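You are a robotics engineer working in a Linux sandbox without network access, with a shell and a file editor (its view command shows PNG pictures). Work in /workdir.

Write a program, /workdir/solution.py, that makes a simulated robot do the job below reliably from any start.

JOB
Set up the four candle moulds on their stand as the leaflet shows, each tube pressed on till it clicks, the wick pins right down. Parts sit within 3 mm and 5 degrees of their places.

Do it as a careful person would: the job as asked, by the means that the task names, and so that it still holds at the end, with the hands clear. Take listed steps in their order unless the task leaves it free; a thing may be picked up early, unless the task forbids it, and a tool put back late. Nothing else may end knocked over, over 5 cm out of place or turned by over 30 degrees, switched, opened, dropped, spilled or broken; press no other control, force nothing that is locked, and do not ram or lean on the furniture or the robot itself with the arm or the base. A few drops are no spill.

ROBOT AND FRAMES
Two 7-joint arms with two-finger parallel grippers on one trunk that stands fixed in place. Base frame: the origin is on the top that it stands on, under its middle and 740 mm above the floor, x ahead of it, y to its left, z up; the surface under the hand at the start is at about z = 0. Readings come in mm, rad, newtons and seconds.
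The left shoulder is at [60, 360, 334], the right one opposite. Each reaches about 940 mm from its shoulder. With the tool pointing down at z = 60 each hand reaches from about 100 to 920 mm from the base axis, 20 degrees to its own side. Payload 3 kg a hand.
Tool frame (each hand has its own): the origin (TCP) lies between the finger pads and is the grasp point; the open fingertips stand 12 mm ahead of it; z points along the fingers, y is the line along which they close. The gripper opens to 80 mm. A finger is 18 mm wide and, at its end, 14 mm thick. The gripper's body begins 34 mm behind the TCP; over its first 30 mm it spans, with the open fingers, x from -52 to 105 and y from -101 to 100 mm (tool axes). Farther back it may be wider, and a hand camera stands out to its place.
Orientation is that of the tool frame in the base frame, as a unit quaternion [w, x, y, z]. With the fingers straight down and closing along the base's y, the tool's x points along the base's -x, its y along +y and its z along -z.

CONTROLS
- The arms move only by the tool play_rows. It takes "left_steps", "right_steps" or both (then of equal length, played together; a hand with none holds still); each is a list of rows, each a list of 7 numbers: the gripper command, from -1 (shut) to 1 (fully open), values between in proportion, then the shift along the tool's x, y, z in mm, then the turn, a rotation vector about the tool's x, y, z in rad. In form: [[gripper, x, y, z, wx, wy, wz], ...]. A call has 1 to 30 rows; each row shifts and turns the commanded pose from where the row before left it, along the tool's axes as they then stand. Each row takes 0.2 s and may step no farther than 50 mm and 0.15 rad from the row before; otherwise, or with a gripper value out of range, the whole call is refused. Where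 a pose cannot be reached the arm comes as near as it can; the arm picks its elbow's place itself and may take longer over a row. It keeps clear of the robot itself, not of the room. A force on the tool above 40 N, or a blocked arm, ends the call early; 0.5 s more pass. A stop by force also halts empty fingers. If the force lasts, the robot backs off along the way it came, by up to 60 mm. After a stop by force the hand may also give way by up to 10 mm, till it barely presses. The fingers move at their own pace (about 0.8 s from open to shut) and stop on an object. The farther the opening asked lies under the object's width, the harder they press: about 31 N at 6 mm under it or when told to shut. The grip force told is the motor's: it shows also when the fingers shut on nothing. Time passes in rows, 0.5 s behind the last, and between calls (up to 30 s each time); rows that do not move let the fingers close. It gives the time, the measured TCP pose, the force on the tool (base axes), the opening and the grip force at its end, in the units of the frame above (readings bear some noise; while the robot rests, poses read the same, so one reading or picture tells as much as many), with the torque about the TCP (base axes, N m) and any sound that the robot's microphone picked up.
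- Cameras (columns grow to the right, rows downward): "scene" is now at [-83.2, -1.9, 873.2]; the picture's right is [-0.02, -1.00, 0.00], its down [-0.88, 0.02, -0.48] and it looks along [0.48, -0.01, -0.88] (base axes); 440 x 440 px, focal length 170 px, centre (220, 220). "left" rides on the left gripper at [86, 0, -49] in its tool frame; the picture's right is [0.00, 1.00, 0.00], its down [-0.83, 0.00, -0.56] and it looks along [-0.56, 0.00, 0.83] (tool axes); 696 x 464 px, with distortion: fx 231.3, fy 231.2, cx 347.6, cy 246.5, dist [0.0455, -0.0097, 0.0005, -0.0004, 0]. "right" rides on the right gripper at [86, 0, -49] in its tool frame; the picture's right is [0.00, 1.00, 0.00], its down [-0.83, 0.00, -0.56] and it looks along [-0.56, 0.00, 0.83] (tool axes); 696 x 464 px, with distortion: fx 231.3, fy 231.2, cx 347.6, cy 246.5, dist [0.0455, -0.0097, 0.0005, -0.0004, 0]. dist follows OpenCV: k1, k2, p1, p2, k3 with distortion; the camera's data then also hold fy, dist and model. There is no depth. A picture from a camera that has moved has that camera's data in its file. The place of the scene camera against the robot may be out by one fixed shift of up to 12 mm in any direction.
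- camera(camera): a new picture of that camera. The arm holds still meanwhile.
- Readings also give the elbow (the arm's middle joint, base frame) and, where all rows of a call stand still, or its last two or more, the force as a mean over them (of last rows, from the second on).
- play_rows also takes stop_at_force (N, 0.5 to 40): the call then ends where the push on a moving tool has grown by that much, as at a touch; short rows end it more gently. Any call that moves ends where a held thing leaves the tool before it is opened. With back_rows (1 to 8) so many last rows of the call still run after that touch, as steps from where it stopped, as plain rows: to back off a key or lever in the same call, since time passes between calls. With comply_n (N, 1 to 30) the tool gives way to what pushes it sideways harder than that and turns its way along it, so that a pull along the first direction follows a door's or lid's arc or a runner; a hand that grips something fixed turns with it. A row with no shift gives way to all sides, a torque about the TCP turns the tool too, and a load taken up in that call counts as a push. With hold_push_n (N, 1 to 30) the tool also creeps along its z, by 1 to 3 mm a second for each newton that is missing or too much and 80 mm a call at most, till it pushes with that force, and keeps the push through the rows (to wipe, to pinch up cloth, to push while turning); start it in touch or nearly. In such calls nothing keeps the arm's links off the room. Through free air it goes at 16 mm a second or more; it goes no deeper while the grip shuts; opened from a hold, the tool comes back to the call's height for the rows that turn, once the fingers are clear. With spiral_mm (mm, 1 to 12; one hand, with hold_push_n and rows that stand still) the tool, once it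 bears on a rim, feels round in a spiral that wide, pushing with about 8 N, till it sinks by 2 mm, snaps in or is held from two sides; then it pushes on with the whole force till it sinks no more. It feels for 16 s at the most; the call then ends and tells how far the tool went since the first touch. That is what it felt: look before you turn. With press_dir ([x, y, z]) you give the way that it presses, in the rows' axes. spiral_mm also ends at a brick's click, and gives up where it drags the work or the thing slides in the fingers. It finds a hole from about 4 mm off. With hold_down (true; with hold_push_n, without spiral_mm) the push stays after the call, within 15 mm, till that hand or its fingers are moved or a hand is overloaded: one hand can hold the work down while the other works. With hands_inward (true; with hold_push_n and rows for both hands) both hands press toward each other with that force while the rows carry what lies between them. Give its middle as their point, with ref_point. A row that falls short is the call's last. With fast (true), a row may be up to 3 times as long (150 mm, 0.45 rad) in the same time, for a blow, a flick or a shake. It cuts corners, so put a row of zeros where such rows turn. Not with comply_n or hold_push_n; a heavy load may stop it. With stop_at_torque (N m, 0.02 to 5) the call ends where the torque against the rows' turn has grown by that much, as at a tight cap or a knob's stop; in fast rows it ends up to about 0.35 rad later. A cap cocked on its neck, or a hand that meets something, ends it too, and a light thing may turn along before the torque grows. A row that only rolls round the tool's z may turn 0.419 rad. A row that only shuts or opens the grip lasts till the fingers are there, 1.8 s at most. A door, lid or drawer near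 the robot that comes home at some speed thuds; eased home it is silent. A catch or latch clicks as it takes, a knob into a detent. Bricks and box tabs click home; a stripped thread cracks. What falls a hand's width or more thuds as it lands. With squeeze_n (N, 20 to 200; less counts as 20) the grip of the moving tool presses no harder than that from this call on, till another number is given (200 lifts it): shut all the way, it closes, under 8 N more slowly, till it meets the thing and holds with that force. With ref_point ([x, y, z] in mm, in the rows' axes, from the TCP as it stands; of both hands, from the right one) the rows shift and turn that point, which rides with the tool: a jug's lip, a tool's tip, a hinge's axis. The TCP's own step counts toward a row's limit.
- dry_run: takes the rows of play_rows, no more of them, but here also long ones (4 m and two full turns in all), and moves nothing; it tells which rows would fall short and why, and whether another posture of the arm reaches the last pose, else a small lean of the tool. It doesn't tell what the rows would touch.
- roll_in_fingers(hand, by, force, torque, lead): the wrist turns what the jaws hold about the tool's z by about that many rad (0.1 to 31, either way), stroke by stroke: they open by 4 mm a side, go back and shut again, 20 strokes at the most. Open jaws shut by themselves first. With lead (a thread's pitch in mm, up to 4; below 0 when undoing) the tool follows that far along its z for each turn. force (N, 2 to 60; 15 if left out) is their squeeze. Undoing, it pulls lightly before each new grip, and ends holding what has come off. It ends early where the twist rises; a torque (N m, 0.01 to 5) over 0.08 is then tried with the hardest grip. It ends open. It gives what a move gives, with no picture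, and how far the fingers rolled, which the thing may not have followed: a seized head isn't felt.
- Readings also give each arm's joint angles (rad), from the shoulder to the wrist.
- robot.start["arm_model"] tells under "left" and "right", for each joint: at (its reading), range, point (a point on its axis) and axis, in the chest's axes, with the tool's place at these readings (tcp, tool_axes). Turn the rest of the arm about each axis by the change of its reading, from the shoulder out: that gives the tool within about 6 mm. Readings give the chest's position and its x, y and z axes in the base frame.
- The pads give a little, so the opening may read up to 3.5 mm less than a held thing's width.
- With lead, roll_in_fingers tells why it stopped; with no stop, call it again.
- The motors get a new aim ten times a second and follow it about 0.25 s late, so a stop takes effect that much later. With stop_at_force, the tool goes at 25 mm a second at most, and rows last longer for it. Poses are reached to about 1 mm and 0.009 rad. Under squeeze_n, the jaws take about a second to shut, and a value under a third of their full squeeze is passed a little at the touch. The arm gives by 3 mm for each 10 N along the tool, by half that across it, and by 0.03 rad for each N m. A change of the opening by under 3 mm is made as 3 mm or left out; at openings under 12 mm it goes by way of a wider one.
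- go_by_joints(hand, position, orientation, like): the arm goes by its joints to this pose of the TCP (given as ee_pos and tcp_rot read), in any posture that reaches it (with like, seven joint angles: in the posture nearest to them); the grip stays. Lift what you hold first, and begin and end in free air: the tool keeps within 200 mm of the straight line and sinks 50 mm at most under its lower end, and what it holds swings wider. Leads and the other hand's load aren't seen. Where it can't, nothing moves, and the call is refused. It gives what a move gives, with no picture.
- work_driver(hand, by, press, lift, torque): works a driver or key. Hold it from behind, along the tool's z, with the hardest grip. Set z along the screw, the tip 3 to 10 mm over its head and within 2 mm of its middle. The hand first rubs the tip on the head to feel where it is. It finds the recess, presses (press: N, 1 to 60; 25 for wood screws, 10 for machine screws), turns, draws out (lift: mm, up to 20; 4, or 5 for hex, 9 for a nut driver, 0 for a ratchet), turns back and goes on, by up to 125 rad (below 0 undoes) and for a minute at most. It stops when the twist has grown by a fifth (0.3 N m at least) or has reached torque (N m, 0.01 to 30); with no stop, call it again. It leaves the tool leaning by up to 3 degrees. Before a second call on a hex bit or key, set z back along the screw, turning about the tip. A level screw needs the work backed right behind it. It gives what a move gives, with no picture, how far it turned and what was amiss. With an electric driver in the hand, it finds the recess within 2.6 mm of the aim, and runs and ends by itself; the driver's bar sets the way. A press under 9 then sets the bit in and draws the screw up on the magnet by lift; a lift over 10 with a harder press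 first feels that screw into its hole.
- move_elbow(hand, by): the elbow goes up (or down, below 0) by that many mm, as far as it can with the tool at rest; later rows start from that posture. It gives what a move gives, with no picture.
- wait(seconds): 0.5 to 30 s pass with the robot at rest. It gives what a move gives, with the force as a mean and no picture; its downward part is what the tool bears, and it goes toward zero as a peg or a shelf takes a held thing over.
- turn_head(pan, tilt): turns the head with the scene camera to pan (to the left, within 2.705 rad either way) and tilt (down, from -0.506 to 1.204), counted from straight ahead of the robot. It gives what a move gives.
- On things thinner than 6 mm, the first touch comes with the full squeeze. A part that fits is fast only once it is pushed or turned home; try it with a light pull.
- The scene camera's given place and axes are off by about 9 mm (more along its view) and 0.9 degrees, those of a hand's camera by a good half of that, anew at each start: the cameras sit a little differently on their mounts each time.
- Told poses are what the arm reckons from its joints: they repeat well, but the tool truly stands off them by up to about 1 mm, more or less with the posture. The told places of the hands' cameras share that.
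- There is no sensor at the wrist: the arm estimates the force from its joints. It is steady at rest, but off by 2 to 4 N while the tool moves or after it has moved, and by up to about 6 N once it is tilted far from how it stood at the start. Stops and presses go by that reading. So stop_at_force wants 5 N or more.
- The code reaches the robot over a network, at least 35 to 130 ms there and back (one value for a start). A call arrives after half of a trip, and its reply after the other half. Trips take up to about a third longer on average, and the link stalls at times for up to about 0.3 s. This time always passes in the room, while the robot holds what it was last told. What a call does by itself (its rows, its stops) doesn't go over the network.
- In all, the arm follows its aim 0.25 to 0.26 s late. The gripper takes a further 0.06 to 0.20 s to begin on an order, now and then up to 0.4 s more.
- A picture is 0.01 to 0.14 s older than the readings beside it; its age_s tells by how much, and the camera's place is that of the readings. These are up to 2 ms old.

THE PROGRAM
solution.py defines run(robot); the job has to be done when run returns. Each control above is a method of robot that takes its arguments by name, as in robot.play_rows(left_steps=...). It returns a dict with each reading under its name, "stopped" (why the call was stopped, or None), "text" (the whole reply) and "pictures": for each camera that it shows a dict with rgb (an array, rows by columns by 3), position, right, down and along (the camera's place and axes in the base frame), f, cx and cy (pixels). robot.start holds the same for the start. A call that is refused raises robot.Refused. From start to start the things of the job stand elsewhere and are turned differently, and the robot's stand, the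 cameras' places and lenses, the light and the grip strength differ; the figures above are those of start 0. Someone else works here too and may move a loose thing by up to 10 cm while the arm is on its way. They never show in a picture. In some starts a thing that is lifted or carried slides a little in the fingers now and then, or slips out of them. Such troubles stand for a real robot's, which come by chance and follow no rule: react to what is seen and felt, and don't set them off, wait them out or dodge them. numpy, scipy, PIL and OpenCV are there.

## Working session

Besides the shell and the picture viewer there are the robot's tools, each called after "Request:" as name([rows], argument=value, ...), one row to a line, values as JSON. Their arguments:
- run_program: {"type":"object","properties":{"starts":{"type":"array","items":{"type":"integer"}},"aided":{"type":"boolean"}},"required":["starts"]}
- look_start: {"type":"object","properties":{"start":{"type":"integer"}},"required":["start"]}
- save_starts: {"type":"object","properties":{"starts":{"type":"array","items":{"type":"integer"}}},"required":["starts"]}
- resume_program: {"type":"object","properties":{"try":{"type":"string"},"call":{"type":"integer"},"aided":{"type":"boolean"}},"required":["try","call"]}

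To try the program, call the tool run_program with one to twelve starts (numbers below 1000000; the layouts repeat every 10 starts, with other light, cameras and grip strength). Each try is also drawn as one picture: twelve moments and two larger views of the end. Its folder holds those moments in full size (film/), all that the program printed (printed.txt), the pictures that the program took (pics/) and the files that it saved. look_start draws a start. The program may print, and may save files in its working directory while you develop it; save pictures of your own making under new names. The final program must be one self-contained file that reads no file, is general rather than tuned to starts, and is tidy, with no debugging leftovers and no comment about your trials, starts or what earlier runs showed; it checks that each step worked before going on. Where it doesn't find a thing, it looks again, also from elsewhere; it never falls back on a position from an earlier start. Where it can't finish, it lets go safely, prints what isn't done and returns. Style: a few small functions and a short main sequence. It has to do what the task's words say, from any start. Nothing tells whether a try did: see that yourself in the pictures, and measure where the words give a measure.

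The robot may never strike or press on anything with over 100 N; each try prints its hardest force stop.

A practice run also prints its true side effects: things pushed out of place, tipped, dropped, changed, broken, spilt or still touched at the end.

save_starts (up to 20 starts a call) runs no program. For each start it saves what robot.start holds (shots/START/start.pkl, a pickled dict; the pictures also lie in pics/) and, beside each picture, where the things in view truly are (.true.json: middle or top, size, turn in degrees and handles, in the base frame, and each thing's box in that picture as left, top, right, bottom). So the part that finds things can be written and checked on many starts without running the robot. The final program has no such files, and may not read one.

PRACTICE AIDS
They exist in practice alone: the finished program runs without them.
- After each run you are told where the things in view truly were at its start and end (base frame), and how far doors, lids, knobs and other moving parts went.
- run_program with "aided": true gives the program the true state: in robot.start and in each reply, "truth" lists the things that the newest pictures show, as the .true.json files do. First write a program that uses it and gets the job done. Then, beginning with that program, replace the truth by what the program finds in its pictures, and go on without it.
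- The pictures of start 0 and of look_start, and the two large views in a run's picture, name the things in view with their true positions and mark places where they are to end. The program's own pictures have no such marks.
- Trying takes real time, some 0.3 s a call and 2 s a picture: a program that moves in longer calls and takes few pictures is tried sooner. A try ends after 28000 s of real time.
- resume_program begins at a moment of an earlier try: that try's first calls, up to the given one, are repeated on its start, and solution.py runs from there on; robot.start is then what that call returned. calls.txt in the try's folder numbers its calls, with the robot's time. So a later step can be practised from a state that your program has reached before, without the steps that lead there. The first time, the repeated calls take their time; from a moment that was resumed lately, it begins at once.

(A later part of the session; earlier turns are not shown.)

```bash
cd /workdir; ls; wc -l src/*.py; cat src/a_*.py src/b_*.py src/c_*.py
```

```text
__pycache__
dev
mk.sh
pics
runs
shots
solution.py
src
src_old0
start0
v
   67 src/a_poses.py
  130 src/b_things.py
  171 src/c_sight.py
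   53 src/d_room.py
  109 src/e_arm.py
  126 src/f_bench.py
  100 src/g_plan.py
  176 src/h_moves.py
   55 src/z_main.py
  987 total
"""Sets up the four candle moulds on their stand: feet, tubes, wick bar, wick pins.

Lengths are in mm and angles in degrees. A pose is a 4 x 4 matrix in the base frame.
"""
import copy
import itertools
from collections import Counter, namedtuple

import cv2
import numpy as np
from numpy.linalg import inv
from scipy.optimize import least_squares
from scipy.spatial.transform import Rotation


class NotDone(Exception):
    """A step that did not work."""


# ---------------------------------------------------------------- poses

def frame(position=(0, 0, 0), turn=(0, 0, 0)):
    pose = np.eye(4)
    pose[:3, :3] = cv2.Rodrigues(np.radians(np.asarray(turn, float)))[0]
    pose[:3, 3] = position
    return pose


def level(x=0, y=0, z=0, yaw=0):
    return frame((x, y, z), (0, 0, yaw))


def downward(lean=0):
    """Fingers down, the hand leaning toward its camera's side by that angle."""
    return frame(turn=(0, 180 - lean, 0))


def raised(pose, by):
    return level(z=by) @ pose


def at_height(pose, z):
    return raised(pose, z - pose[2, 3])


def moved(pose, points):
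    return points @ pose[:3, :3].T + pose[:3, 3]


def yaw_of(pose):
    return np.degrees(np.arctan2(-pose[0, 1], pose[1, 1]))


def flat(pose, z=0):
    return level(*pose[:2, 3], z, yaw_of(pose))


def between(start, end):
    """Shift and turn that lead from one pose to another, in the axes of the first."""
    step = inv(start) @ end
    return np.r_[step[:3, 3], Rotation.from_matrix(step[:3, :3]).as_rotvec(degrees=True)]


def length(vectors):
    return np.linalg.norm(vectors, axis=-1)


# ---------------------------------------------------------------- the parts of the set

# Per mould: colour, place along the stand, and the turn after which it looks the same.
MOULDS = {"round": ("red", -108, 15), "square": ("yellow", -36, 90),
          "hexagonal": ("green", 36, 60), "oval": ("purple", 108, 180)}
FOOTPRINTS = {"round": (0, 0, 25), "square": (22, 22, 0), "hexagonal": (3.5, 0, 23), "oval": (8, 0, 20)}
POSTS, BLOCK_HOLES = (-162, 162), (-60, -20, 20, 60)
# Per kind of part: the fingertips' height on it, its seat's height, and how deep it goes into its guide.
TIPS = {"foot": 7, "tube": 59, "bar": 3, "pin": 126}
SEATS = {"foot": 11, "tube": 27, "bar": 122, "pin": 13}
DEPTHS = {"foot": 4.6, "tube": 10, "bar": 18, "pin": 123}
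# An edge shows while the cosine between its outward normal and the way to the camera is in such a range.
NEAR, FAR, ALL = (0.12, 1), (-1, 0.05), (-1, 1)


def ellipse(a, b, count=36):
    """A contour: rows of a point and its outward normal."""
    t = (np.arange(count) + 0.5) * 2 * np.pi / count
    normals = np.c_[b * np.cos(t), a * np.sin(t)]
    return np.c_[a * np.cos(t), b * np.sin(t), normals / length(normals)[:, None]]


def polygon(corners, spacing):
    rows = []
    for a, b in zip(corners, np.roll(corners, -1, axis=0)):
        count = max(5, int(length(b - a) / spacing))
        normal = np.array([b[1] - a[1], a[0] - b[0]]) / length(b - a)
        rows += [[*(a + (b - a) * (k + 1) / (count + 1)), *normal] for k in range(count)]
    return np.array(rows)


def rectangle(a, b, spacing=8):
    return polygon(np.array([[a, -b], [a, b], [-a, b], [-a, -b]], float), spacing)


def mould(shape, grow=0):
    """The contour of a mould's foot, grown all round."""
    if shape == "square":
        return rectangle(22 + grow, 22 + grow, 4)
    if shape == "hexagonal":
        t = np.radians(np.arange(0, 360, 60))
        return polygon((23 + grow) / np.cos(np.pi / 6) * np.c_[np.cos(t), np.sin(t)], 4)
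    a, b = (25, 25) if shape == "round" else (28, 20)
    return ellipse(a + grow, b + grow)


def edge(contour, z, side=ALL, bright=0, x=0):
    """Rows of point, normal, side that shows, and whether the inside (1) or outside (-1) is brighter."""
    points = np.insert(contour[:, :2] + (x, 0), 2, z, axis=1)
    return np.c_[points, np.insert(contour[:, 2:], 2, 0, axis=1), np.tile((*side, bright), (len(contour), 1))]


def slab(contour, bottom, top):
    """The outline of an upright prism."""
    return [edge(contour, bottom, NEAR), edge(contour, top, FAR)]


class Thing:
    """What a thing looks like and the room it takes, with its origin in the middle of its underside.

    Its colour ends at its outline; its edges are the outline and its other lines.
    Its solids are upright prisms with rounded corners: x, y, half length, half width, radius, top.
    It stands on the table or rides with a carrier: the stand, the pin block or an arm.
    """

    def __init__(self, name, colour, turn, outline, lines, solids, slot=0):
        self.name, self.kind, self.colour, self.turn = name, name.split()[-1], colour, turn
        self.outline, self.edges = np.vstack(outline), np.vstack(outline + lines)
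        self.outline[:, 8] = 1
        self.solids = np.array(solids, float)
        self.seat = level(slot, 0, SEATS.get(self.kind, 0))
        self.carrier = self.place = None

    @property
    def pose(self):
        if self.carrier is None:
            return self.place
        return None if self.carrier.pose is None else self.carrier.pose @ self.place

    def put(self, pose, carrier=None):
        self.carrier, self.place = carrier, inv(carrier.pose) @ pose if carrier else pose


def make_stand():
    rims = [edge(mould(shape, grow), z, ALL, bright, x) for shape, (_, x, _) in MOULDS.items()
            for grow, z, bright in ((4.6, 15.6, 1), (0.65, 14.5, -1))]
    posts = [(x, 0, 0, 0, radius, z) for x in POSTS for radius, z in ((7, 122), (4, 140))]
    return Thing("stand", "blue", 360, slab(rectangle(180, 48), 0, 10), rims, [(0, 0, 180, 48, 0, 10)] + posts)


def make_foot(shape):
    colour, slot, turn = MOULDS[shape]
    outline = [edge(mould(shape), 0, NEAR), edge(mould(shape), 15.3, (-0.3, 0.12)),
               edge(mould(shape, -5.8), 26, (-1, -0.45))]
    lines = [edge(mould(shape), 15.3, NEAR), edge(mould(shape, -7.5), 26, (-0.3, 1))]
    return Thing(f"{shape} foot", colour, turn, outline, lines, [(0, 0, *FOOTPRINTS[shape], 26)], slot)


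def make_tube(shape):
    colour, slot, turn = MOULDS[shape]
    outline = [edge(mould(shape, -0.8), 0, NEAR), edge(mould(shape, -0.8) * (1, 1, -1, -1), 12, (-1, -0.12))]
    lines = [edge(mould(shape, -1.1), 80, ALL, 1), edge(mould(shape, -4.1), 80, ALL, -1)]
    return Thing(f"{shape} tube", colour, turn, outline, lines, [(0, 0, *FOOTPRINTS[shape], 80)], slot)


def make_bar():
    bores = [(x, 2.3) for _, x, _ in MOULDS.values()] + [(x, 4.4) for x in POSTS]
    holes = [edge(ellipse(radius + wider, radius + wider, 12), z, x=x)
             for x, radius in bores for wider, z in ((0, 12.4), (2.2, 14))]
    return Thing("wick bar", "wood", 180, slab(rectangle(176, 13), 0, 14), holes, [(0, 0, 176, 13, 0, 14)])


def make_pin(shape):
    shaft = [edge(np.array([[0, 2, 0, 1], [0, -2, 0, -1]]), z) for z in range(4, 120, 6)]
    return Thing(f"{shape} mould's pin", "black", 180, slab(ellipse(8, 8, 36), 123, 141),
                 [edge(ellipse(2, 2, 16), 0, (0.3, 1))] + shaft, [(0, 0, 0, 0, 8, 141)], MOULDS[shape][1])


def make_block():
    top = rectangle(80, 25)
    return Thing("pin block", "wood", 180, slab(top, 0, 50), [edge(top, 50, NEAR)], [(0, 0, 80, 25, 0, 50)])


def make_leaflet():
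    board, slope = edge(rectangle(210, 149, 20), 0), frame((0, -22.5, 135.5), (60, 0, 0))
    board[:, :3], board[:, 3:6] = moved(slope, board[:, :3]), board[:, 3:6] @ slope[:3, :3].T
    steps = [(0, (y + 100) / 2, 212, (100 - y) / 2, 0, 200 + 1.74 * y) for y in range(-100, 50, 15)]
    return Thing("leaflet", "white", 360, [board], [], steps)


# ---------------------------------------------------------------- seeing

# Hue, its tolerance, and the saturations at which a colour begins to count and counts in full.
COLOURS = {"red": (37, 13, 0.10, 0.25), "yellow": (79, 9, 0.10, 0.28), "green": (148, 25, 0.06, 0.16),
           "blue": (242, 20, 0.05, 0.13), "purple": (312, 25, 0.05, 0.14), "wood": (72, 20, 0.18, 0.28)}
TABLE = np.mgrid[60:640:4, -520:560:4].transpose(1, 2, 0).astype(float)


class Picture:
    """A hand camera's picture, rid of distortion, with what the hand hides masked out."""

    def __init__(self, shot, mount):
        axes = np.array([shot["right"], shot["down"], shot["along"]]).T
        self.told = frame(shot["position"], Rotation.from_matrix(axes).as_rotvec(degrees=True))
        self.pose = self.told @ mount
        self.lens = np.array([[shot["f"], 0, shot["cx"]], [0, shot.get("fy", shot["f"]), shot["cy"]], [0, 0, 1]])
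        dist = np.array(shot.get("dist", [0] * 5), float)
        rgb = cv2.GaussianBlur(cv2.undistort(np.float32(shot["rgb"]), self.lens, dist), (0, 0), 0.55)
        self.lab = cv2.cvtColor(rgb / 255, cv2.COLOR_RGB2Lab)

        self.clear = np.uint8(cv2.undistort(np.ones(rgb.shape[:2]), self.lens, dist) > 0.99)
        self.clear[:5] = self.clear[-25:] = self.clear[:, :5] = self.clear[:, -5:] = 0

        red, green, blue = np.log(rgb + 10).transpose(2, 0, 1)
        chroma = (red - green) / np.sqrt(2) + 1j * (red + green - 2 * blue) / np.sqrt(6)
        grey = chroma[(abs(chroma) < 0.13) & (self.clear > 0)]
        chroma -= np.percentile(grey.real, 35) + 1j * np.percentile(grey.imag, 35)
        self.colours = {"white": 2.5 * green, "black": -2.5 * green}
        for name, (hue, tolerance, faint, full) in COLOURS.items():
            off = abs(np.angle(chroma * np.exp(-1j * np.radians(hue)), deg=True))
            share = np.clip(3 - 2.5 * off / tolerance, 0, 1) * np.clip((abs(chroma) - faint) / (full - faint), 0, 1)
            self.colours[name] = np.float32(share)

    def hide(self, points):
        """Masks out what a thing with these points covers."""
        ahead = points[(points - self.pose[:3, 3]) @ self.pose[:3, 2] > 15]
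        if len(ahead):
            hull = cv2.convexHull(np.int32(self.project(ahead)))
            cv2.fillConvexPoly(self.clear, hull, 0)
            cv2.polylines(self.clear, [hull], True, 0, 7)

    def project(self, points, camera=None):
        camera = self.pose if camera is None else camera
        rays = (points - camera[:3, 3]) @ (camera[:3, :3] @ self.lens.T)
        return rays[..., :2] / np.maximum(rays[..., 2:], 1e-3)

    def sample(self, image, points):
        """The image's values at these points, and whether the points are in view."""
        u, v = np.moveaxis(np.clip(self.project(points) + 0.5, 0, np.array(image.shape[::-1]) - 1).astype(int), -1, 0)
        return image[v, u], self.clear[v, u] > 0

    def facing(self, edges, pose):
        """Which of the edges lie on the side that shows."""
        sight = moved(inv(pose), self.pose[:3, 3]) - edges[:, :3]
        slant = np.sum(sight * edges[:, 3:6], axis=1) / length(sight)
        return (edges[:, 6] <= slant) & (slant <= edges[:, 7])

    def showing(self, edges, pose):
        return edges[self.facing(edges, pose) & self.sample(self.clear, moved(pose, edges[:, :3]))[1]]

    def edges_near(self, edges, pose, reach, colour=None):
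        """Model points, the edge (of one colour, or any) within reach of each in pixels, and the way across it."""
        edges = self.showing(edges, pose)
        if not len(edges):
            return np.zeros((0, 3)), np.zeros((0, 2)), np.zeros((0, 2))
        at = self.project(moved(pose, edges[:, :3]))
        along = self.project(moved(pose, edges[:, :3] + 0.1 * np.cross((0, 0, 1), edges[:, 3:6]))) - at
        along /= length(along)[:, None] + 1e-12
        across = along[:, ::-1] * (-1, 1)
        offsets = np.arange(-reach - 1, reach + 1.1, 0.5)
        lines = at[:, None] + offsets[:, None] * across[:, None]
        image = cv2.GaussianBlur(40 * self.colours[colour], (0, 0), 1.2) if colour else self.lab
        profile = sum(cv2.remap(image, np.float32(lines + k * along[:, None]), None, cv2.INTER_CUBIC)
                      for k in (-1, 0, 1)) / 3
        slope = np.atleast_3d(profile[:, 2:] - profile[:, :-2])
        strength = np.where(edges[:, 8:] != 0, -edges[:, 8:] * slope[..., 0], length(slope * (1, 1.5, 1.5)))
        before, middle, after = strength[:, :-2], strength[:, 1:-1], strength[:, 2:]
        peaks = (middle >= before) & (middle > after) & (middle > (3 if colour else 1.2))
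        best = np.argmax(peaks * middle * np.exp(-(offsets[2:-2] / reach) ** 2), axis=1)
        exact = offsets[2:-2] + 0.25 * (before - after) / np.minimum(before - 2 * middle + after, -1e-6)
        found = peaks.any(axis=1)
        offset = exact[np.arange(len(best)), best]
        return edges[found, :3], (at + offset[:, None] * across)[found], across[found]


def likeness(thing, pose, pictures, shifts=np.zeros((1, 3))):
    """From 0 to 1: how well the thing's colour ends where it would, at the pose plus each shift."""
    total, count = np.zeros((2, len(shifts)))
    for picture in pictures:
        outline = thing.outline[picture.facing(thing.outline, pose)]
        margin = outline[:, 3:6] * (8 if thing.kind == "leaflet" else 4)
        (inside, seen), (outside, seen_too) = (
            picture.sample(picture.colours[thing.colour], moved(pose, outline[:, :3] + out) + shifts[:, None])
            for out in (-margin, margin))
        total += np.sum(np.clip(inside - outside, 0, 1) * (seen & seen_too), axis=1)
        count += np.sum(seen & seen_too, axis=1)
    return total / np.maximum(count, 0.15 * len(thing.outline))


def best_near(thing, pose, pictures, span, turns):
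    """The likeliest pose on a grid of shifts (up to span) and turns about this one."""
    shifts = np.mgrid[-span:span:11j, -span:span:11j, 0:1].reshape(3, -1).T
    best = -1, pose
    for turn in turns:
        turned = pose @ level(yaw=turn)
        scores = likeness(thing, turned, pictures, shifts) - 1e-4 * length(shifts) - 1e-4 * abs(turn)
        if scores.max() > best[0]:
            best = scores.max(), level(*shifts[scores.argmax()]) @ turned
    return best


def patches(colour, pictures, z, least):
    """Level poses of the patches of a colour on the table, along their length, with their sizes."""
    points = np.insert(TABLE, 2, z, axis=2)
    values, seen = np.array([picture.sample(picture.colours[colour], points) for picture in pictures]).swapaxes(0, 1)
    share = cv2.GaussianBlur(np.sum(values * seen, axis=0) / np.maximum(seen.sum(axis=0), 1), (0, 0), 1.5)
    count, labels = cv2.connectedComponents(np.uint8(share > least))
    found = []
    for label in sorted(range(1, count), key=lambda k: -share[labels == k].sum()):
        (x, y), (a, b), yaw = cv2.minAreaRect(np.float32(TABLE[labels == label]))
        found.append((level(x, y, 0, yaw + 90 * (b > a)), max(a, b), min(a, b)))
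    return found


def fit(edges, pose, pictures, slack, reaches, colour=None, pivot=np.eye(4), mount_slack=(0,) * 6):
    """Lays the edges on those of the pictures, which may also correct the cameras' places.

    The slack tells how far each coordinate of the pivot, a frame on the thing, may be off.
    Gives the pose and the share of the edge points in view that agree with it.
    """
    slack = np.r_[slack, mount_slack]
    free = np.flatnonzero(slack)

    def unpack(values):
        change = np.zeros(12)
        change[free] = values * slack[free]
        return pose @ pivot @ frame(change[:3], change[3:6]) @ inv(pivot), frame(change[6:9], change[9:])

    def gaps(values):
        place, mount = unpack(values)
        return np.concatenate([np.sum((picture.project(moved(place, points), camera @ mount) - at) * across, axis=1)
                               for picture, camera, (points, at, across) in zip(pictures, cameras, found)])

    def misses(values, scale):
        gap = gaps(values)
        return np.r_[scale * np.sign(gap) * np.sqrt(np.log1p((gap / scale) ** 2)), values]

    cameras, values = [picture.pose for picture in pictures], np.zeros(len(free))
    for reach in reaches:
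        found = [picture.edges_near(edges, unpack(values)[0], reach, colour) for picture in pictures]
        values = least_squares(misses, values, args=[max(0.4, reach / 5)], max_nfev=15).x
        for picture, camera in zip(pictures, cameras):
            picture.pose = camera @ unpack(values)[1]
    place = unpack(values)[0]
    in_view = sum(len(picture.showing(edges, place)) for picture in pictures)
    return place, np.sum(abs(gaps(values)) < 0.7) / max(in_view, 36)


def best(fits):
    return max(fits, key=lambda result: result[1])


def refine(thing, pose, pictures, slack, reach=6, **options):
    """Fits a thing roughly by its colour, then exactly by all its edges; a bar's holes are sought along it."""
    pose, _ = fit(thing.outline, pose, pictures, slack, (reach, reach / 2), thing.colour, **options)
    if thing.kind == "bar":
        crosswise = thing.edges[abs(thing.edges[:, 3]) > 0.5]
        pose, _ = best(fit(crosswise, pose @ level(x), pictures, (1, 0, 0, 0, 0, 0), (4, 2)) for x in range(-10, 11, 2))
    return fit(thing.edges, pose, pictures, slack, (3, 2, 2), **options)
```

```bash
cd /workdir; cat src/d_*.py src/e_*.py src/f_*.py
```

```text
# ---------------------------------------------------------------- room for the hand

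# Solids as they stand: x, y, yaw, half length, half width, radius, top.
MAST = np.array([(0, 0, 0, 0, 0, 48, 2000), (40, 0, 0, 40, 30, 0, 130)])
ARM_BASES = np.array([(60, y, 0, 0, 0, 82, 2000) for y in (-360, 360)])


def box(x, y, z):
    """Points all over the surface of a box."""
    axes = [np.linspace(low, high, int((high - low) / 9) + 2) for low, high in (x, y, z)]
    points = np.stack(np.meshgrid(*axes), -1).reshape(-1, 3)
    return points[np.isclose(points.T, np.transpose([x, y, z])[..., None]).any(axis=(0, 1))]


BODY = np.vstack([box((-21, 21), (-101, 101), (-70, -34)), box((-31, 31), (-101, 101), (-110, -70)),
                  box((-52, -21), (-17, 17), (-80, -44)), box((28, 80), (-6, 6), (-98, -68)),
                  box((72, 108), (-13, 13), (-82, -48)),
                  *[edge(ellipse(50, 50), z)[:, :3] for z in range(-270, -100, 15)]])


def fingers(opening):
    """Points of either finger, in the tool's frame."""
    inner = opening / 2
    finger = np.vstack([box((-9, 9), (inner, inner + 14), (-8, 12)), box((-10, 10), (inner, inner + 27), (-34, -20))])
    return finger, finger * (1, -1, 1)


def solids_at(thing, pose):
    return np.array([(*moved(pose, np.array([x, y, 0]))[:2], yaw_of(pose), a, b, radius, pose[2, 3] + top)
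                     for x, y, a, b, radius, top in thing.solids])


def beside(points, solids):
    """The level distance of each point from each solid, below zero within it."""
    x, y, yaw, a, b, radius, _ = solids.T
    spot = (points[:, :1] - x + 1j * (points[:, 1:2] - y)) * np.exp(-1j * np.radians(yaw))
    along, across = abs(spot.real) - a, abs(spot.imag) - b
    return np.hypot(along.clip(0), across.clip(0)) + np.maximum(along, across).clip(None, 0) - radius


def clearance(points, solids):
    middle = points.mean(axis=0)
    solids = solids[beside(middle[None], solids)[0] < length(points[:, :2] - middle[:2]).max() + 30]
    return np.maximum(beside(points, solids), 1.5 * (points[:, 2:] - solids[:, 6])).min(initial=30)


def safe_height(path, points, solids):
    """The least height of the tool at which its points pass over the solids all along a level path."""
    rises = [(solids[:, 6] + 15 + pose[2, 3] - cloud[:, 2:])[beside(cloud, solids) < 12].max(initial=0)
             for pose in path for cloud in [moved(pose, points)]]
    return max(rises)


# ---------------------------------------------------------------- arms

WRIST = 210          # from the grasp point back to the wrist


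class Arm:
    """One arm with its gripper and hand camera."""

    def __init__(self, robot, hand):
        self.robot, self.hand, self.reading = robot, hand, robot.start
        self.side = 1 if hand == "left" else -1
        self.shoulder = np.array([60.0, 360.0 * self.side, 334.0])
        self.rest = level(410, 490 * self.side, 400) @ downward()
        self.opening, self.clicked = 80, False
        self.mount = np.eye(4)      # how the camera sits off its told place

    def read(self, name):
        return self.reading[f"{self.hand}_{name}"]

    @property
    def pose(self):
        w, x, y, z = self.read("tcp_rot")
        return frame(self.read("ee_pos"), Rotation.from_quat([x, y, z, w]).as_rotvec(degrees=True))

    def polar(self, pose):
        """Radius, bearing and height of the wrist, roll off the middle of its range, and lean."""
        x, y, z = pose[:3, 3] - WRIST * pose[:3, 2] - self.shoulder
        bearing, yaw = np.degrees(np.arctan2(y, x)), yaw_of(pose)
        roll = (yaw - bearing + 45 * self.side + 180) % 360 - 180
        return np.r_[np.hypot(x, y), bearing, z, roll, between(level(yaw=yaw) @ downward(), pose)[3:]]

    def from_polar(self, radius, bearing, z, roll, *lean):
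        wrist = level(*self.shoulder, bearing) @ level(radius, 0, z, roll - 45 * self.side)
        return wrist @ downward() @ frame(turn=lean) @ level(z=WRIST)

    def ease(self, pose):
        """The least margin to the limits of reach and of wrist roll, to the mast, the other arm and the wall."""
        radius, _, _, roll = self.polar(pose)[:4]
        axis = pose[:3, 2]
        wrist = pose[:3, 3] - WRIST * axis
        outward = np.cross(axis, np.cross((wrist - self.shoulder) * (1, 1, 0), axis))
        span = length(wrist - 88 * outward / length(outward) - self.shoulder)
        mast = length(np.linspace(self.shoulder, wrist)[:, :2]).min()
        other = length(wrist[:2] - self.shoulder[:2] * (1, -1))
        return min(span - 215, 706 - span, radius - 200, 2 * (160 - abs(roll)),
                   3 * (mast - 115), other - 200, 570 - abs(wrist[1]))

    def arc(self, start, goal, parts):
        a, b = self.polar(start), self.polar(goal)
        return [self.from_polar(*(a + (b - a) * t)) for t in np.linspace(0, 1, parts + 1)]

    def rows(self, poses):
        steps = [between(a, b) for a, b in zip(poses, poses[1:])]
        return [[self.opening / 40 - 1, *s[:3].tolist(), *np.radians(s[3:]).tolist()] for s in steps]

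    def play(self, rows, **options):
        """Plays rows; tells whether they ran without a stop."""
        for first in range(0, len(rows), 30):
            self.reading = self.robot.play_rows(**{f"{self.hand}_steps": rows[first:first + 30]}, **options)
            self.clicked |= "snap" in str(self.reading.get("heard"))
            if "left the tool" in str(self.reading["stopped"]):
                raise NotDone(f"a part slipped out of the {self.hand} hand")
            if self.reading["stopped"]:
                return False
        return True

    def stay(self, **options):
        return self.play(self.rows([np.eye(4)] * 2), **options)

    def move(self, goal, step=45, **options):
        probe = np.array(self.rows(self.arc(self.pose, goal, 12)))
        parts = 12 * max(length(probe[:, 1:4]).max() / step, length(probe[:, 4:]).max() / 0.14)
        return self.play(self.rows(self.arc(self.pose, goal, int(parts) + 1)), **options)

    def go(self, goal, **options):
        if not self.move(goal, **options) or length(between(self.pose, goal)) > 8:
            raise NotDone(f"the {self.hand} hand did not get where it should")

    def sweep(self, goal):
        """A long move through free air, in legs between which the elbow is kept up and so off the wall."""
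        change = abs(self.polar(goal) - self.polar(self.pose))
        for pose in self.arc(self.pose, goal, int(max(change / (200, 25, 300, 70, 25, 25, 25))) + 1)[1:]:
            upright = level(*self.shoulder, self.polar(self.pose)[1])
            if abs(moved(inv(upright), self.read("elbow"))[1]) > 70:
                self.reading = self.robot.move_elbow(hand=self.hand, by=200)
            self.go(pose)

    def grip(self, opening):
        self.opening = float(np.clip(opening, 0, 80))
        self.stay()
        return self.read("width")

    def holding(self):
        self.reading = self.robot.wait(seconds=1)
        return self.opening == 0 and self.read("width") > 8

    def snap(self):
        picture = Picture(self.robot.camera(camera=self.hand)["pictures"][self.hand], self.mount)
        for finger in fingers(self.read("width")):
            picture.hide(moved(self.pose, finger))
        return picture

    def reaches(self, waypoints, shift):
        poses = [self.pose]
        for goal in waypoints:
            poses += self.arc(poses[-1], level(*shift) @ goal, 4)[1:]
        return "fall short" not in self.robot.dry_run(**{f"{self.hand}_steps": self.rows(poses)})["text"]


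# ---------------------------------------------------------------- what is where

SURE = 0.45          # the match from which a thing counts as seen
ON_TABLE, NEAR_TABLE = (3, 3, 0, 0, 0, 5), (3, 3, 1, 0, 0, 5)
VIEWS = [(380, 30, 340, 60), (250, 40, 340, 0), (360, 40, 340, -180), (310, 40, 220, -135), (290, 0, 220, -20)]


def calibrate(arm, stand, pictures):
    """Finds the stand, and from its looks in several pictures how the arm's camera sits on its mount."""
    plates = patches(stand.colour, pictures, 8, 0.4)[:4]
    if not plates:
        raise NotDone("the stand was not found")
    pose = min(plates, key=lambda plate: abs(plate[1] - 360) + abs(plate[2] - 96))[0]
    pose, _ = fit(stand.outline, pose, pictures, (20, 20, 0, 0, 0, 5), (24, 12, 6), stand.colour,
                  mount_slack=(10, 10, 10, 1, 1, 1))
    pose, _ = best(fit(stand.edges, pose @ level(yaw=turn), pictures, ON_TABLE, (3,)) for turn in (0, 180))
    pose, agreement = fit(stand.edges, pose, pictures, ON_TABLE, (3, 2, 2), mount_slack=(5, 5, 5, 0.5, 0.5, 0.5))
    if agreement < SURE:
        raise NotDone("the stand was not seen clearly")
    arm.mount = inv(pictures[0].told) @ pictures[0].pose
    stand.put(pose)


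def match(thing, pose, pictures):
    """How well a thing shows on the table near a pose, and its exact pose there."""
    if thing.kind == "leaflet":
        return likeness(thing, pose, pictures)[0], pose
    pose, score = refine(thing, pose, pictures, NEAR_TABLE)
    return score if thing.kind == "tube" else (score + likeness(thing, pose, pictures)[0]) / 2, flat(pose)


def search(thing, pictures):
    """The best match for a thing anywhere on the table, and its pose."""
    if thing.kind == "leaflet":
        seeds = [(level(x, y, 0, -90), 50, range(-40, 41, 5)) for x in (500, 600, 700) for y in range(-300, 301, 100)]
    else:
        z, least = (6, 0.08) if thing.kind == "tube" else (thing.solids[0, 5] / 2, 0.4)
        turns = range(0, thing.turn, 10) if thing.kind in ("foot", "tube") else range(-9, 10, 3)
        seeds = [(pose @ level(yaw=flip), 25, turns) for pose, *_ in patches(thing.colour, pictures, z, least)[:6]
                 for flip in range(0, thing.turn, 180)]
    if thing.kind in ("stand", "block") and thing.pose is not None:
        seeds = [seed for seed in seeds if seed[0][:3, 0] @ thing.pose[:3, 0] > 0]
    found = [(0, None)]
    for pose, span, turns in seeds:
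        _, pose = best_near(thing, pose, pictures, span, turns)
        score, pose = best_near(thing, pose, pictures, 5, range(-4, 5))
        if score > 0.05:
            found.append(match(thing, pose, pictures))
    return max(found, key=lambda result: result[0])


class Bench:
    """The arms, and the things on the table as last seen."""

    def __init__(self, robot):
        self.arms = [Arm(robot, "left"), Arm(robot, "right")]
        self.stand, self.bar, self.block, self.leaflet = make_stand(), make_bar(), make_block(), make_leaflet()
        self.feet, self.tubes, self.pins = ([make(shape) for shape in MOULDS] for make in (make_foot, make_tube, make_pin))
        self.things = [self.stand, self.leaflet, self.block, self.bar, *self.feet, *self.tubes, *self.pins]
        for pin, x in zip(self.pins, BLOCK_HOLES):
            pin.carrier, pin.place = self.block, level(x, 0, 6)
        self.failures = Counter()

    def solids(self, but=None):
        return np.vstack([MAST, *(solids_at(thing, thing.pose) for thing in self.things
                                  if thing is not but and thing.pose is not None)])

    def load(self, arm):
        return next((thing for thing in self.things if thing.carrier is arm), None)

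    def route(self, arm, start, goal, least, load=None, held=None):
        """The two corners of a path up from a pose and across to over a goal, high enough to clear everything."""
        points = np.vstack([BODY, *fingers(80)] + ([moved(held, load.edges[:, :3])] if load else []))
        z = safe_height(arm.arc(at_height(start, 300), at_height(goal, 300), 24), points, self.solids(but=load))
        return [at_height(start, max(z, start[2, 3])), at_height(goal, max(z, least))]

    def travel(self, arm, goal, least):
        load = self.load(arm)
        for corner in self.route(arm, arm.pose, goal, least, load, load and load.place):
            arm.sweep(corner)

    def park(self, arm):
        if length(between(arm.pose, arm.rest)) > 10:
            if self.leaflet.pose is None:
                arm.go(at_height(arm.pose, arm.rest[2, 3]))
            self.travel(arm, arm.rest, least=arm.rest[2, 3])

    def survey(self):
        """Looks over the whole table with both hands."""
        pictures = []
        for arm in self.arms:
            self.park(arm)
        for arm in self.arms:
            own = []
            for x, y, z, yaw in VIEWS:
                arm.go(at_height(arm.pose, max(z, arm.pose[2, 3])))
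                arm.sweep(level(x, y * arm.side, z, yaw * arm.side) @ downward())
                own.append(arm.snap())
            self.park(arm)
            if self.leaflet.pose is None:
                calibrate(arm, self.stand, own)
            pictures += own
        self.update(pictures)

    def update(self, pictures):
        """Follows the things on the table that have moved; gives those that were seen."""
        seen = []
        for thing in self.things:
            if thing.carrier or (thing.pose is not None and thing.kind == "leaflet"):
                continue
            score, pose = (0, None) if thing.pose is None else match(thing, thing.pose, pictures)
            if score > SURE:
                seen.append(thing)
            elif thing.pose is None or in_view(thing, pictures):
                better, pose = search(thing, pictures)
                if better > max(SURE + 0.1 * (len(pictures) == 1), score + 0.25):
                    thing.put(pose)
                    seen.append(thing)
        return seen


def in_view(thing, pictures):
    return any(picture.sample(picture.clear, moved(thing.pose, thing.edges[:, :3]))[1].mean() > 0.3
               for picture in pictures)
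```

```bash
cd /workdir; cat src/g_*.py src/h_*.py src/z_*.py
```

```text
# ---------------------------------------------------------------- choosing a grasp

PLAY = 14            # how much wider than a part the fingers open
LEANS = (-45, -30, -20, -10, 0, 10, 20, 30, 45)
Way = namedtuple("Way", "cost grasp start goal aside")


class Grasp:
    """One arm's hold on a part: the tool's pose on it, the part's width there, and what speaks against it."""

    def __init__(self, arm, part, yaw, shift, lean):
        tip = moved(downward(lean), fingers(0)[0])[:, 2].min()
        self.arm, self.part, self.key = arm, part, (arm, part, yaw, shift, lean)
        self.tool = level(shift, 0, TIPS[part.kind] - tip, yaw) @ downward(lean)
        self.width = np.ptp(part.edges[:, :3] @ self.tool[:3, 1])
        self.cost = 0.3 * abs(lean) + 0.0025 * shift ** 2 + min(abs(yaw), 20)

    def postures(self, pose, solids):
        """The best few of the part's like poses in which the hand has room: cost, wrist roll and pose."""
        found = []
        for like in (pose @ level(yaw=turn) for turn in range(0, 360, self.part.turn)):
            tool = like @ self.tool
            ease = min(self.arm.ease(at_height(tool, z)) for z in (tool[2, 3], 125, 300))
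            if ease > 0:
                body = moved(tool, BODY)
                room = min(clearance(body, np.vstack([solids, solids_at(self.part, like)])), body[:, 2].min())
                gap = clearance(moved(tool, np.vstack(fingers(self.width + PLAY))), solids)
                if room > 4 and gap > 2:
                    found.append((120 / room + 50 / gap + 200 / (ease + 10), self.arm.polar(tool)[3], like))
        return sorted(found, key=lambda posture: posture[0])[:4]


def grasps(arms, part, rough=False):
    """Rough grasps, askew on the part, will do to lay it aside."""
    askew = {60: (-15, 15), 90: (-15, 15), 180: (-15, 15, 90)}.get(part.turn, ()) if part.kind != "bar" else ()
    shifts = range(-160, 161, 20) if part.kind == "bar" else (0,)
    return [Grasp(arm, part, *numbers) for arm in arms
            for numbers in itertools.product((0, *askew) if rough else (0,), shifts, LEANS)]


def holds(candidates, pose, solids):
    return {grasp: postures for grasp in candidates if (postures := grasp.postures(pose, solids))}


def ways(takes, goal, solids, aside=False):
    """The ways from some holds to a goal in one grasp, the best first."""
    found = [Way(grasp.cost + take + give + 0.02 * abs(new_roll - roll), grasp, start, end, aside)
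             for grasp, gives in holds(takes, goal, solids).items()
             for (take, roll, start), (give, new_roll, end) in itertools.product(takes[grasp], gives)]
    return sorted(found, key=lambda way: way.cost)


def detours(bench, part, solids, later):
    """Ways to free spots on the table from which the part can go to its seat later."""
    takes = holds(grasps(bench.arms, part, rough=True), part.pose, solids)
    finals = holds(grasps(bench.arms, part), bench.stand.pose @ part.seat, later)
    spots = [level(x, y, 0, yaw) for x in range(120, 540, 40) for y in range(-440, 441, 40)
             for yaw in range(0, part.turn, 45)]
    found = []
    for spot in sorted(spots, key=lambda spot: length(spot[:2, 3] - part.pose[:2, 3])):
        if takes and len(found) < 30 and beside(moved(spot, part.edges[:, :3]), solids).min() > 20:
            onward = ways(finals, spot, later)
            if onward:
                found += [way._replace(cost=way.cost + onward[0].cost) for way in ways(takes, spot, solids, True)[:2]]
    return found


def look_height(part):
    return 200 + TIPS[part.kind] / 2


def first_possible(bench, candidates, margin):
    """The best way whose path is clear and, by some margin, within its arm's reach."""
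    tried = Counter()
    for way in sorted(candidates, key=lambda way: way.cost + 15 * bench.failures[way.grasp.key]):
        arm, part, tool = way.grasp.arm, way.grasp.part, way.grasp.tool
        tried[way.grasp, way.start.tobytes()] += 1
        if tried[way.grasp, way.start.tobytes()] > 2 or len(tried) > 40:
            continue
        take, give = way.start @ tool, way.goal @ tool
        bench.park(*(other for other in bench.arms if other is not arm))
        path = [*bench.route(arm, arm.pose, take, look_height(part)), take,
                *bench.route(arm, take, give, give[2, 3] + DEPTHS[part.kind] + 20, part, inv(tool)), give]
        if max(pose[2, 3] for pose in path) < 450 and all(arm.reaches(path, (-margin, y, 0)) for y in {-margin, margin}):
            return way
    return None


def plan(bench, part, coming=()):
    """A way to a part's seat, or aside if that is hard, given that some parts are to be set before it."""
    solids = np.vstack([bench.solids(but=part), ARM_BASES])
    later = np.vstack([solids, *(solids_at(other, bench.stand.pose @ other.seat) for other in coming)])
    direct = ways(holds(grasps(bench.arms, part), part.pose, later), bench.stand.pose @ part.seat, later)
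    way = first_possible(bench, [way for way in direct if way.cost < 50], 8)
    if way:
        return way
    every = direct + detours(bench, part, solids, later)
    return first_possible(bench, every, 8) or first_possible(bench, every, 0)


# ---------------------------------------------------------------- handling

HOVER = 40           # the height over a grasp from which the hand takes its last look
TOUCH, FIRM = 8, 34  # N


def locate(bench, thing, picture):
    """Takes a close look at a thing on the table, and follows what else has moved."""
    if thing not in bench.update([picture]):
        raise NotDone(f"the {thing.name} was not seen")
    thing.put(match(thing, thing.pose, [picture])[1])


def locate_stand(bench, picture):
    """Takes a close look at the stand, past the parts on it."""
    stand, picture = bench.stand, copy.copy(picture)
    picture.clear = picture.clear.copy()
    for part in bench.things:
        if part.carrier is stand:
            picture.hide(moved(part.pose, part.edges[part.edges[:, 2] < 30, :3]))
    pose, agreement = fit(stand.edges, flat(stand.pose), [picture], (2, 2, 1, 0.15, 0.15, 1), (5, 3, 2))
    if agreement < SURE:
        raise NotDone("the stand was not seen")
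    stand.put(pose)


def grab(grasp, pose):
    """Goes down over the part at a pose, shuts the fingers on it and lifts it a little."""
    arm, part = grasp.arm, grasp.part
    arm.go(pose @ grasp.tool, stop_at_force=10)
    if not 0.7 * grasp.width < arm.grip(0) < grasp.width + 4:
        raise NotDone(f"the {part.name} was not gripped")
    part.put(arm.pose @ inv(grasp.tool), arm)
    arm.go(raised(arm.pose, 45 if part.kind == "pin" else 20), step=10)


def take(bench, way):
    """Picks a part up and gives the pose that it had, unless things have moved since the way was planned."""
    arm, part, tool = way.grasp.arm, way.grasp.part, way.grasp.tool
    planned, like = bench.solids(), inv(part.pose) @ way.start
    arm.grip(way.grasp.width + PLAY)
    bench.travel(arm, way.start @ tool, least=look_height(part))
    for _ in range(2):
        locate(bench, part.carrier or part, arm.snap())
        if length((bench.solids() - planned)[:, :2]).max() > 6:
            return None
        arm.go(raised(part.pose @ like @ tool, HOVER))
    origin = part.pose @ like
    grab(way.grasp, origin)
    return origin


def weigh_up(part, picture):
    """Sees how a part sits in the fingers, in which it may have slid or tipped."""
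    tool, poses = inv(part.place), [raised(part.pose, slide) for slide in (0, -4, -8, 4)]
    if part.kind == "pin":
        tip, rest = part.edges[part.edges[:, 2] == 0], part.edges[part.edges[:, 2] > 0]
        pose, _ = best(fit(rest, pose, [picture], (0.2, 1, 3, 1, 0, 0), (5, 3, 2), pivot=tool) for pose in poses)
        pose, _ = fit(tip, pose, [picture], (0, 0, 0, 0, 10, 0), (14, 5, 2), pivot=tool)
    else:
        pose, _ = best(refine(part, pose, [picture], (2, 1, 1, 0.5, 2, 1.5), 12, pivot=tool) for pose in poses)
    part.put(pose, part.carrier)
    picture.hide(moved(pose, part.edges[:, :3]))


def seat_of(bench, part, picture):
    """The part's seat as a close picture shows it; a pin's is found by the holes of the bar."""
    if part.kind == "pin":
        bar, _ = fit(bench.bar.edges, flat(bench.bar.pose, SEATS["bar"]), [picture], (1, 2, 0, 0, 0, 0.5), (4, 3, 2))
        seat = bar @ inv(bench.bar.seat) @ part.seat
    else:
        locate_stand(bench, picture)
        seat = bench.stand.pose @ part.seat
    return flat(seat, seat[2, 3])


def aim(bench, part, like):
    """The tool's pose at which the part in its fingers is in its seat."""
    picture = part.carrier.snap()
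    weigh_up(part, picture)
    return seat_of(bench, part, picture) @ like @ inv(part.place)


def lower(arm, goal):
    """Goes down till it touches; tells how far above the goal that is."""
    arm.move(raised(goal, -7), step=5, stop_at_force=TOUCH)
    return arm.pose[2, 3] - goal[2, 3]


def feel(arm):
    """Feels round for the opening, pushing lightly downward."""
    arm.stay(hold_push_n=TOUCH, spiral_mm=4, press_dir=(-arm.pose[2, :3]).tolist())


def press(arm):
    """Presses down harder and harder till it clicks; tells whether it did."""
    start = arm.pose
    for _ in range(16):
        if arm.clicked or arm.read("force")[2] > FIRM:
            break
        arm.play(arm.rows([arm.pose, raised(arm.pose, -1.5)]))
    arm.play(arm.rows([arm.pose, raised(arm.pose, 0.3 * max(arm.read("force")[2] - 3, 0))]))
    return arm.clicked


def insert(bench, way):
    """Carries the part in hand to the stand and lets it down into its seat."""
    arm, part = way.grasp.arm, way.grasp.part
    depth, like = DEPTHS[part.kind], inv(bench.stand.pose @ part.seat) @ way.goal
    nearly, goal = min(depth - 2, 6), way.goal @ inv(part.place)
    # A bar would hide the stand, and a pin's tip shows best against the plain wood between two holes.
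    aside = {"bar": (0, 90, 0), "pin": (-36 * np.sign(part.seat[0, 3]), 0, 0)}.get(part.kind, (0, 0, 0))
    lookout = level(*bench.stand.pose[:3, :3] @ aside)
    bench.travel(arm, lookout @ goal, least=goal[2, 3] + depth + 22)
    for _ in range(4):
        goal = aim(bench, part, like)
        arm.go(lookout @ raised(goal, depth + 12))
        goal = aim(bench, part, like)
        arm.go(raised(goal, depth + 12))
        arm.clicked = False
        if lower(arm, goal) > nearly and part.kind != "pin":
            feel(arm)
            lower(arm, at_height(arm.pose, goal[2, 3]))
        if arm.pose[2, 3] - goal[2, 3] < nearly and (part.kind != "tube" or press(arm)):
            return
        arm.go(at_height(arm.pose, goal[2, 3] + depth + 22), step=20)
        arm.go(lookout @ arm.pose)
    raise NotDone(f"the {part.name} did not go in")


def release(grasp):
    """Opens the fingers and goes up; gives the pose at which the part was let go."""
    arm, part = grasp.arm, grasp.part
    pose = part.pose
    arm.grip(grasp.width + PLAY)
    part.put(flat(pose))
    arm.go(raised(arm.pose, HOVER + 10))
    return pose


def set_down(bench, grasp, pose):
    arm, part = grasp.arm, grasp.part
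    bench.travel(arm, pose @ inv(part.place), least=TIPS[part.kind] + 60)
    weigh_up(part, arm.snap())
    arm.go(raised(pose @ inv(part.place), 50 if part.kind == "pin" else 15))
    lower(arm, pose @ inv(part.place))
    release(grasp)


def seated(bench, part, picture):
    """Whether the part shows in its seat."""
    seat = seat_of(bench, part, picture)
    edges = part.outline if part.kind == "pin" else part.edges[part.edges[:, 2] > 5]
    slack = (0.5, 0.5, 3, 0, 0, 0) if part.kind == "pin" else (1, 1, 3, 1, 1, 2)
    pose, agreement = fit(edges, seat, [picture], slack, (6, 3, 2))
    return agreement > SURE and length(moved(pose, edges[:, :3]) - moved(seat, edges[:, :3])).max() < 4


def carry_out(bench, way):
    grasp, part = way.grasp, way.grasp.part
    origin = take(bench, way)
    if origin is None:
        return
    try:
        if way.aside:
            return set_down(bench, grasp, way.goal)
        insert(bench, way)
    except NotDone:
        if part.carrier is grasp.arm and grasp.arm.holding():
            set_down(bench, grasp, origin)
        raise
    release(grasp)
    part.put(bench.stand.pose @ part.seat, bench.stand)
    seated(bench, part, grasp.arm.snap())


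# ---------------------------------------------------------------- the job

def recover(bench):
    for arm in bench.arms:
        part = bench.load(arm)
        if part and arm.holding():
            raise NotDone(f"the {part.name} is in hand")
        if part:
            print("LOST", part.name, part.pose[:3, 3].round())
            part.put(None)
        arm.grip(arm.read("width") + 10)
    bench.survey()
    for thing in bench.things:
        if thing.pose is None:
            raise NotDone(f"the {thing.name} was not found")


def work(bench, parts, coming=()):
    """Moves the parts to their seats, in any order; if others are coming first, only out of their way."""
    troubles = 0
    for _ in range(3 * len(parts) + 3):
        left = [part for part in parts if part.carrier is not bench.stand]
        if not left:
            return
        way = next(filter(None, (plan(bench, part, coming) for part in left)), None)
        if way is None:
            raise NotDone(f"there is no way to move the {left[0].name}")
        if coming and not way.aside:
            return
        try:
            carry_out(bench, way)
        except NotDone as trouble:
            print(f"Looking again: {trouble}.")
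            bench.failures[way.grasp.key] += 1
            recover(bench)
            troubles += 1
            if troubles > 3:
                break
    raise NotDone("too many tries")


def run(robot):
    bench = Bench(robot)
    try:
        bench.survey()
        work(bench, bench.feet)
        work(bench, [bench.bar], coming=bench.tubes)
        for parts in (bench.tubes, [bench.bar], bench.pins):
            work(bench, parts)
        for arm in bench.arms:
            bench.park(arm)
    except NotDone as trouble:
        print(f"Not done: {trouble}.")
```

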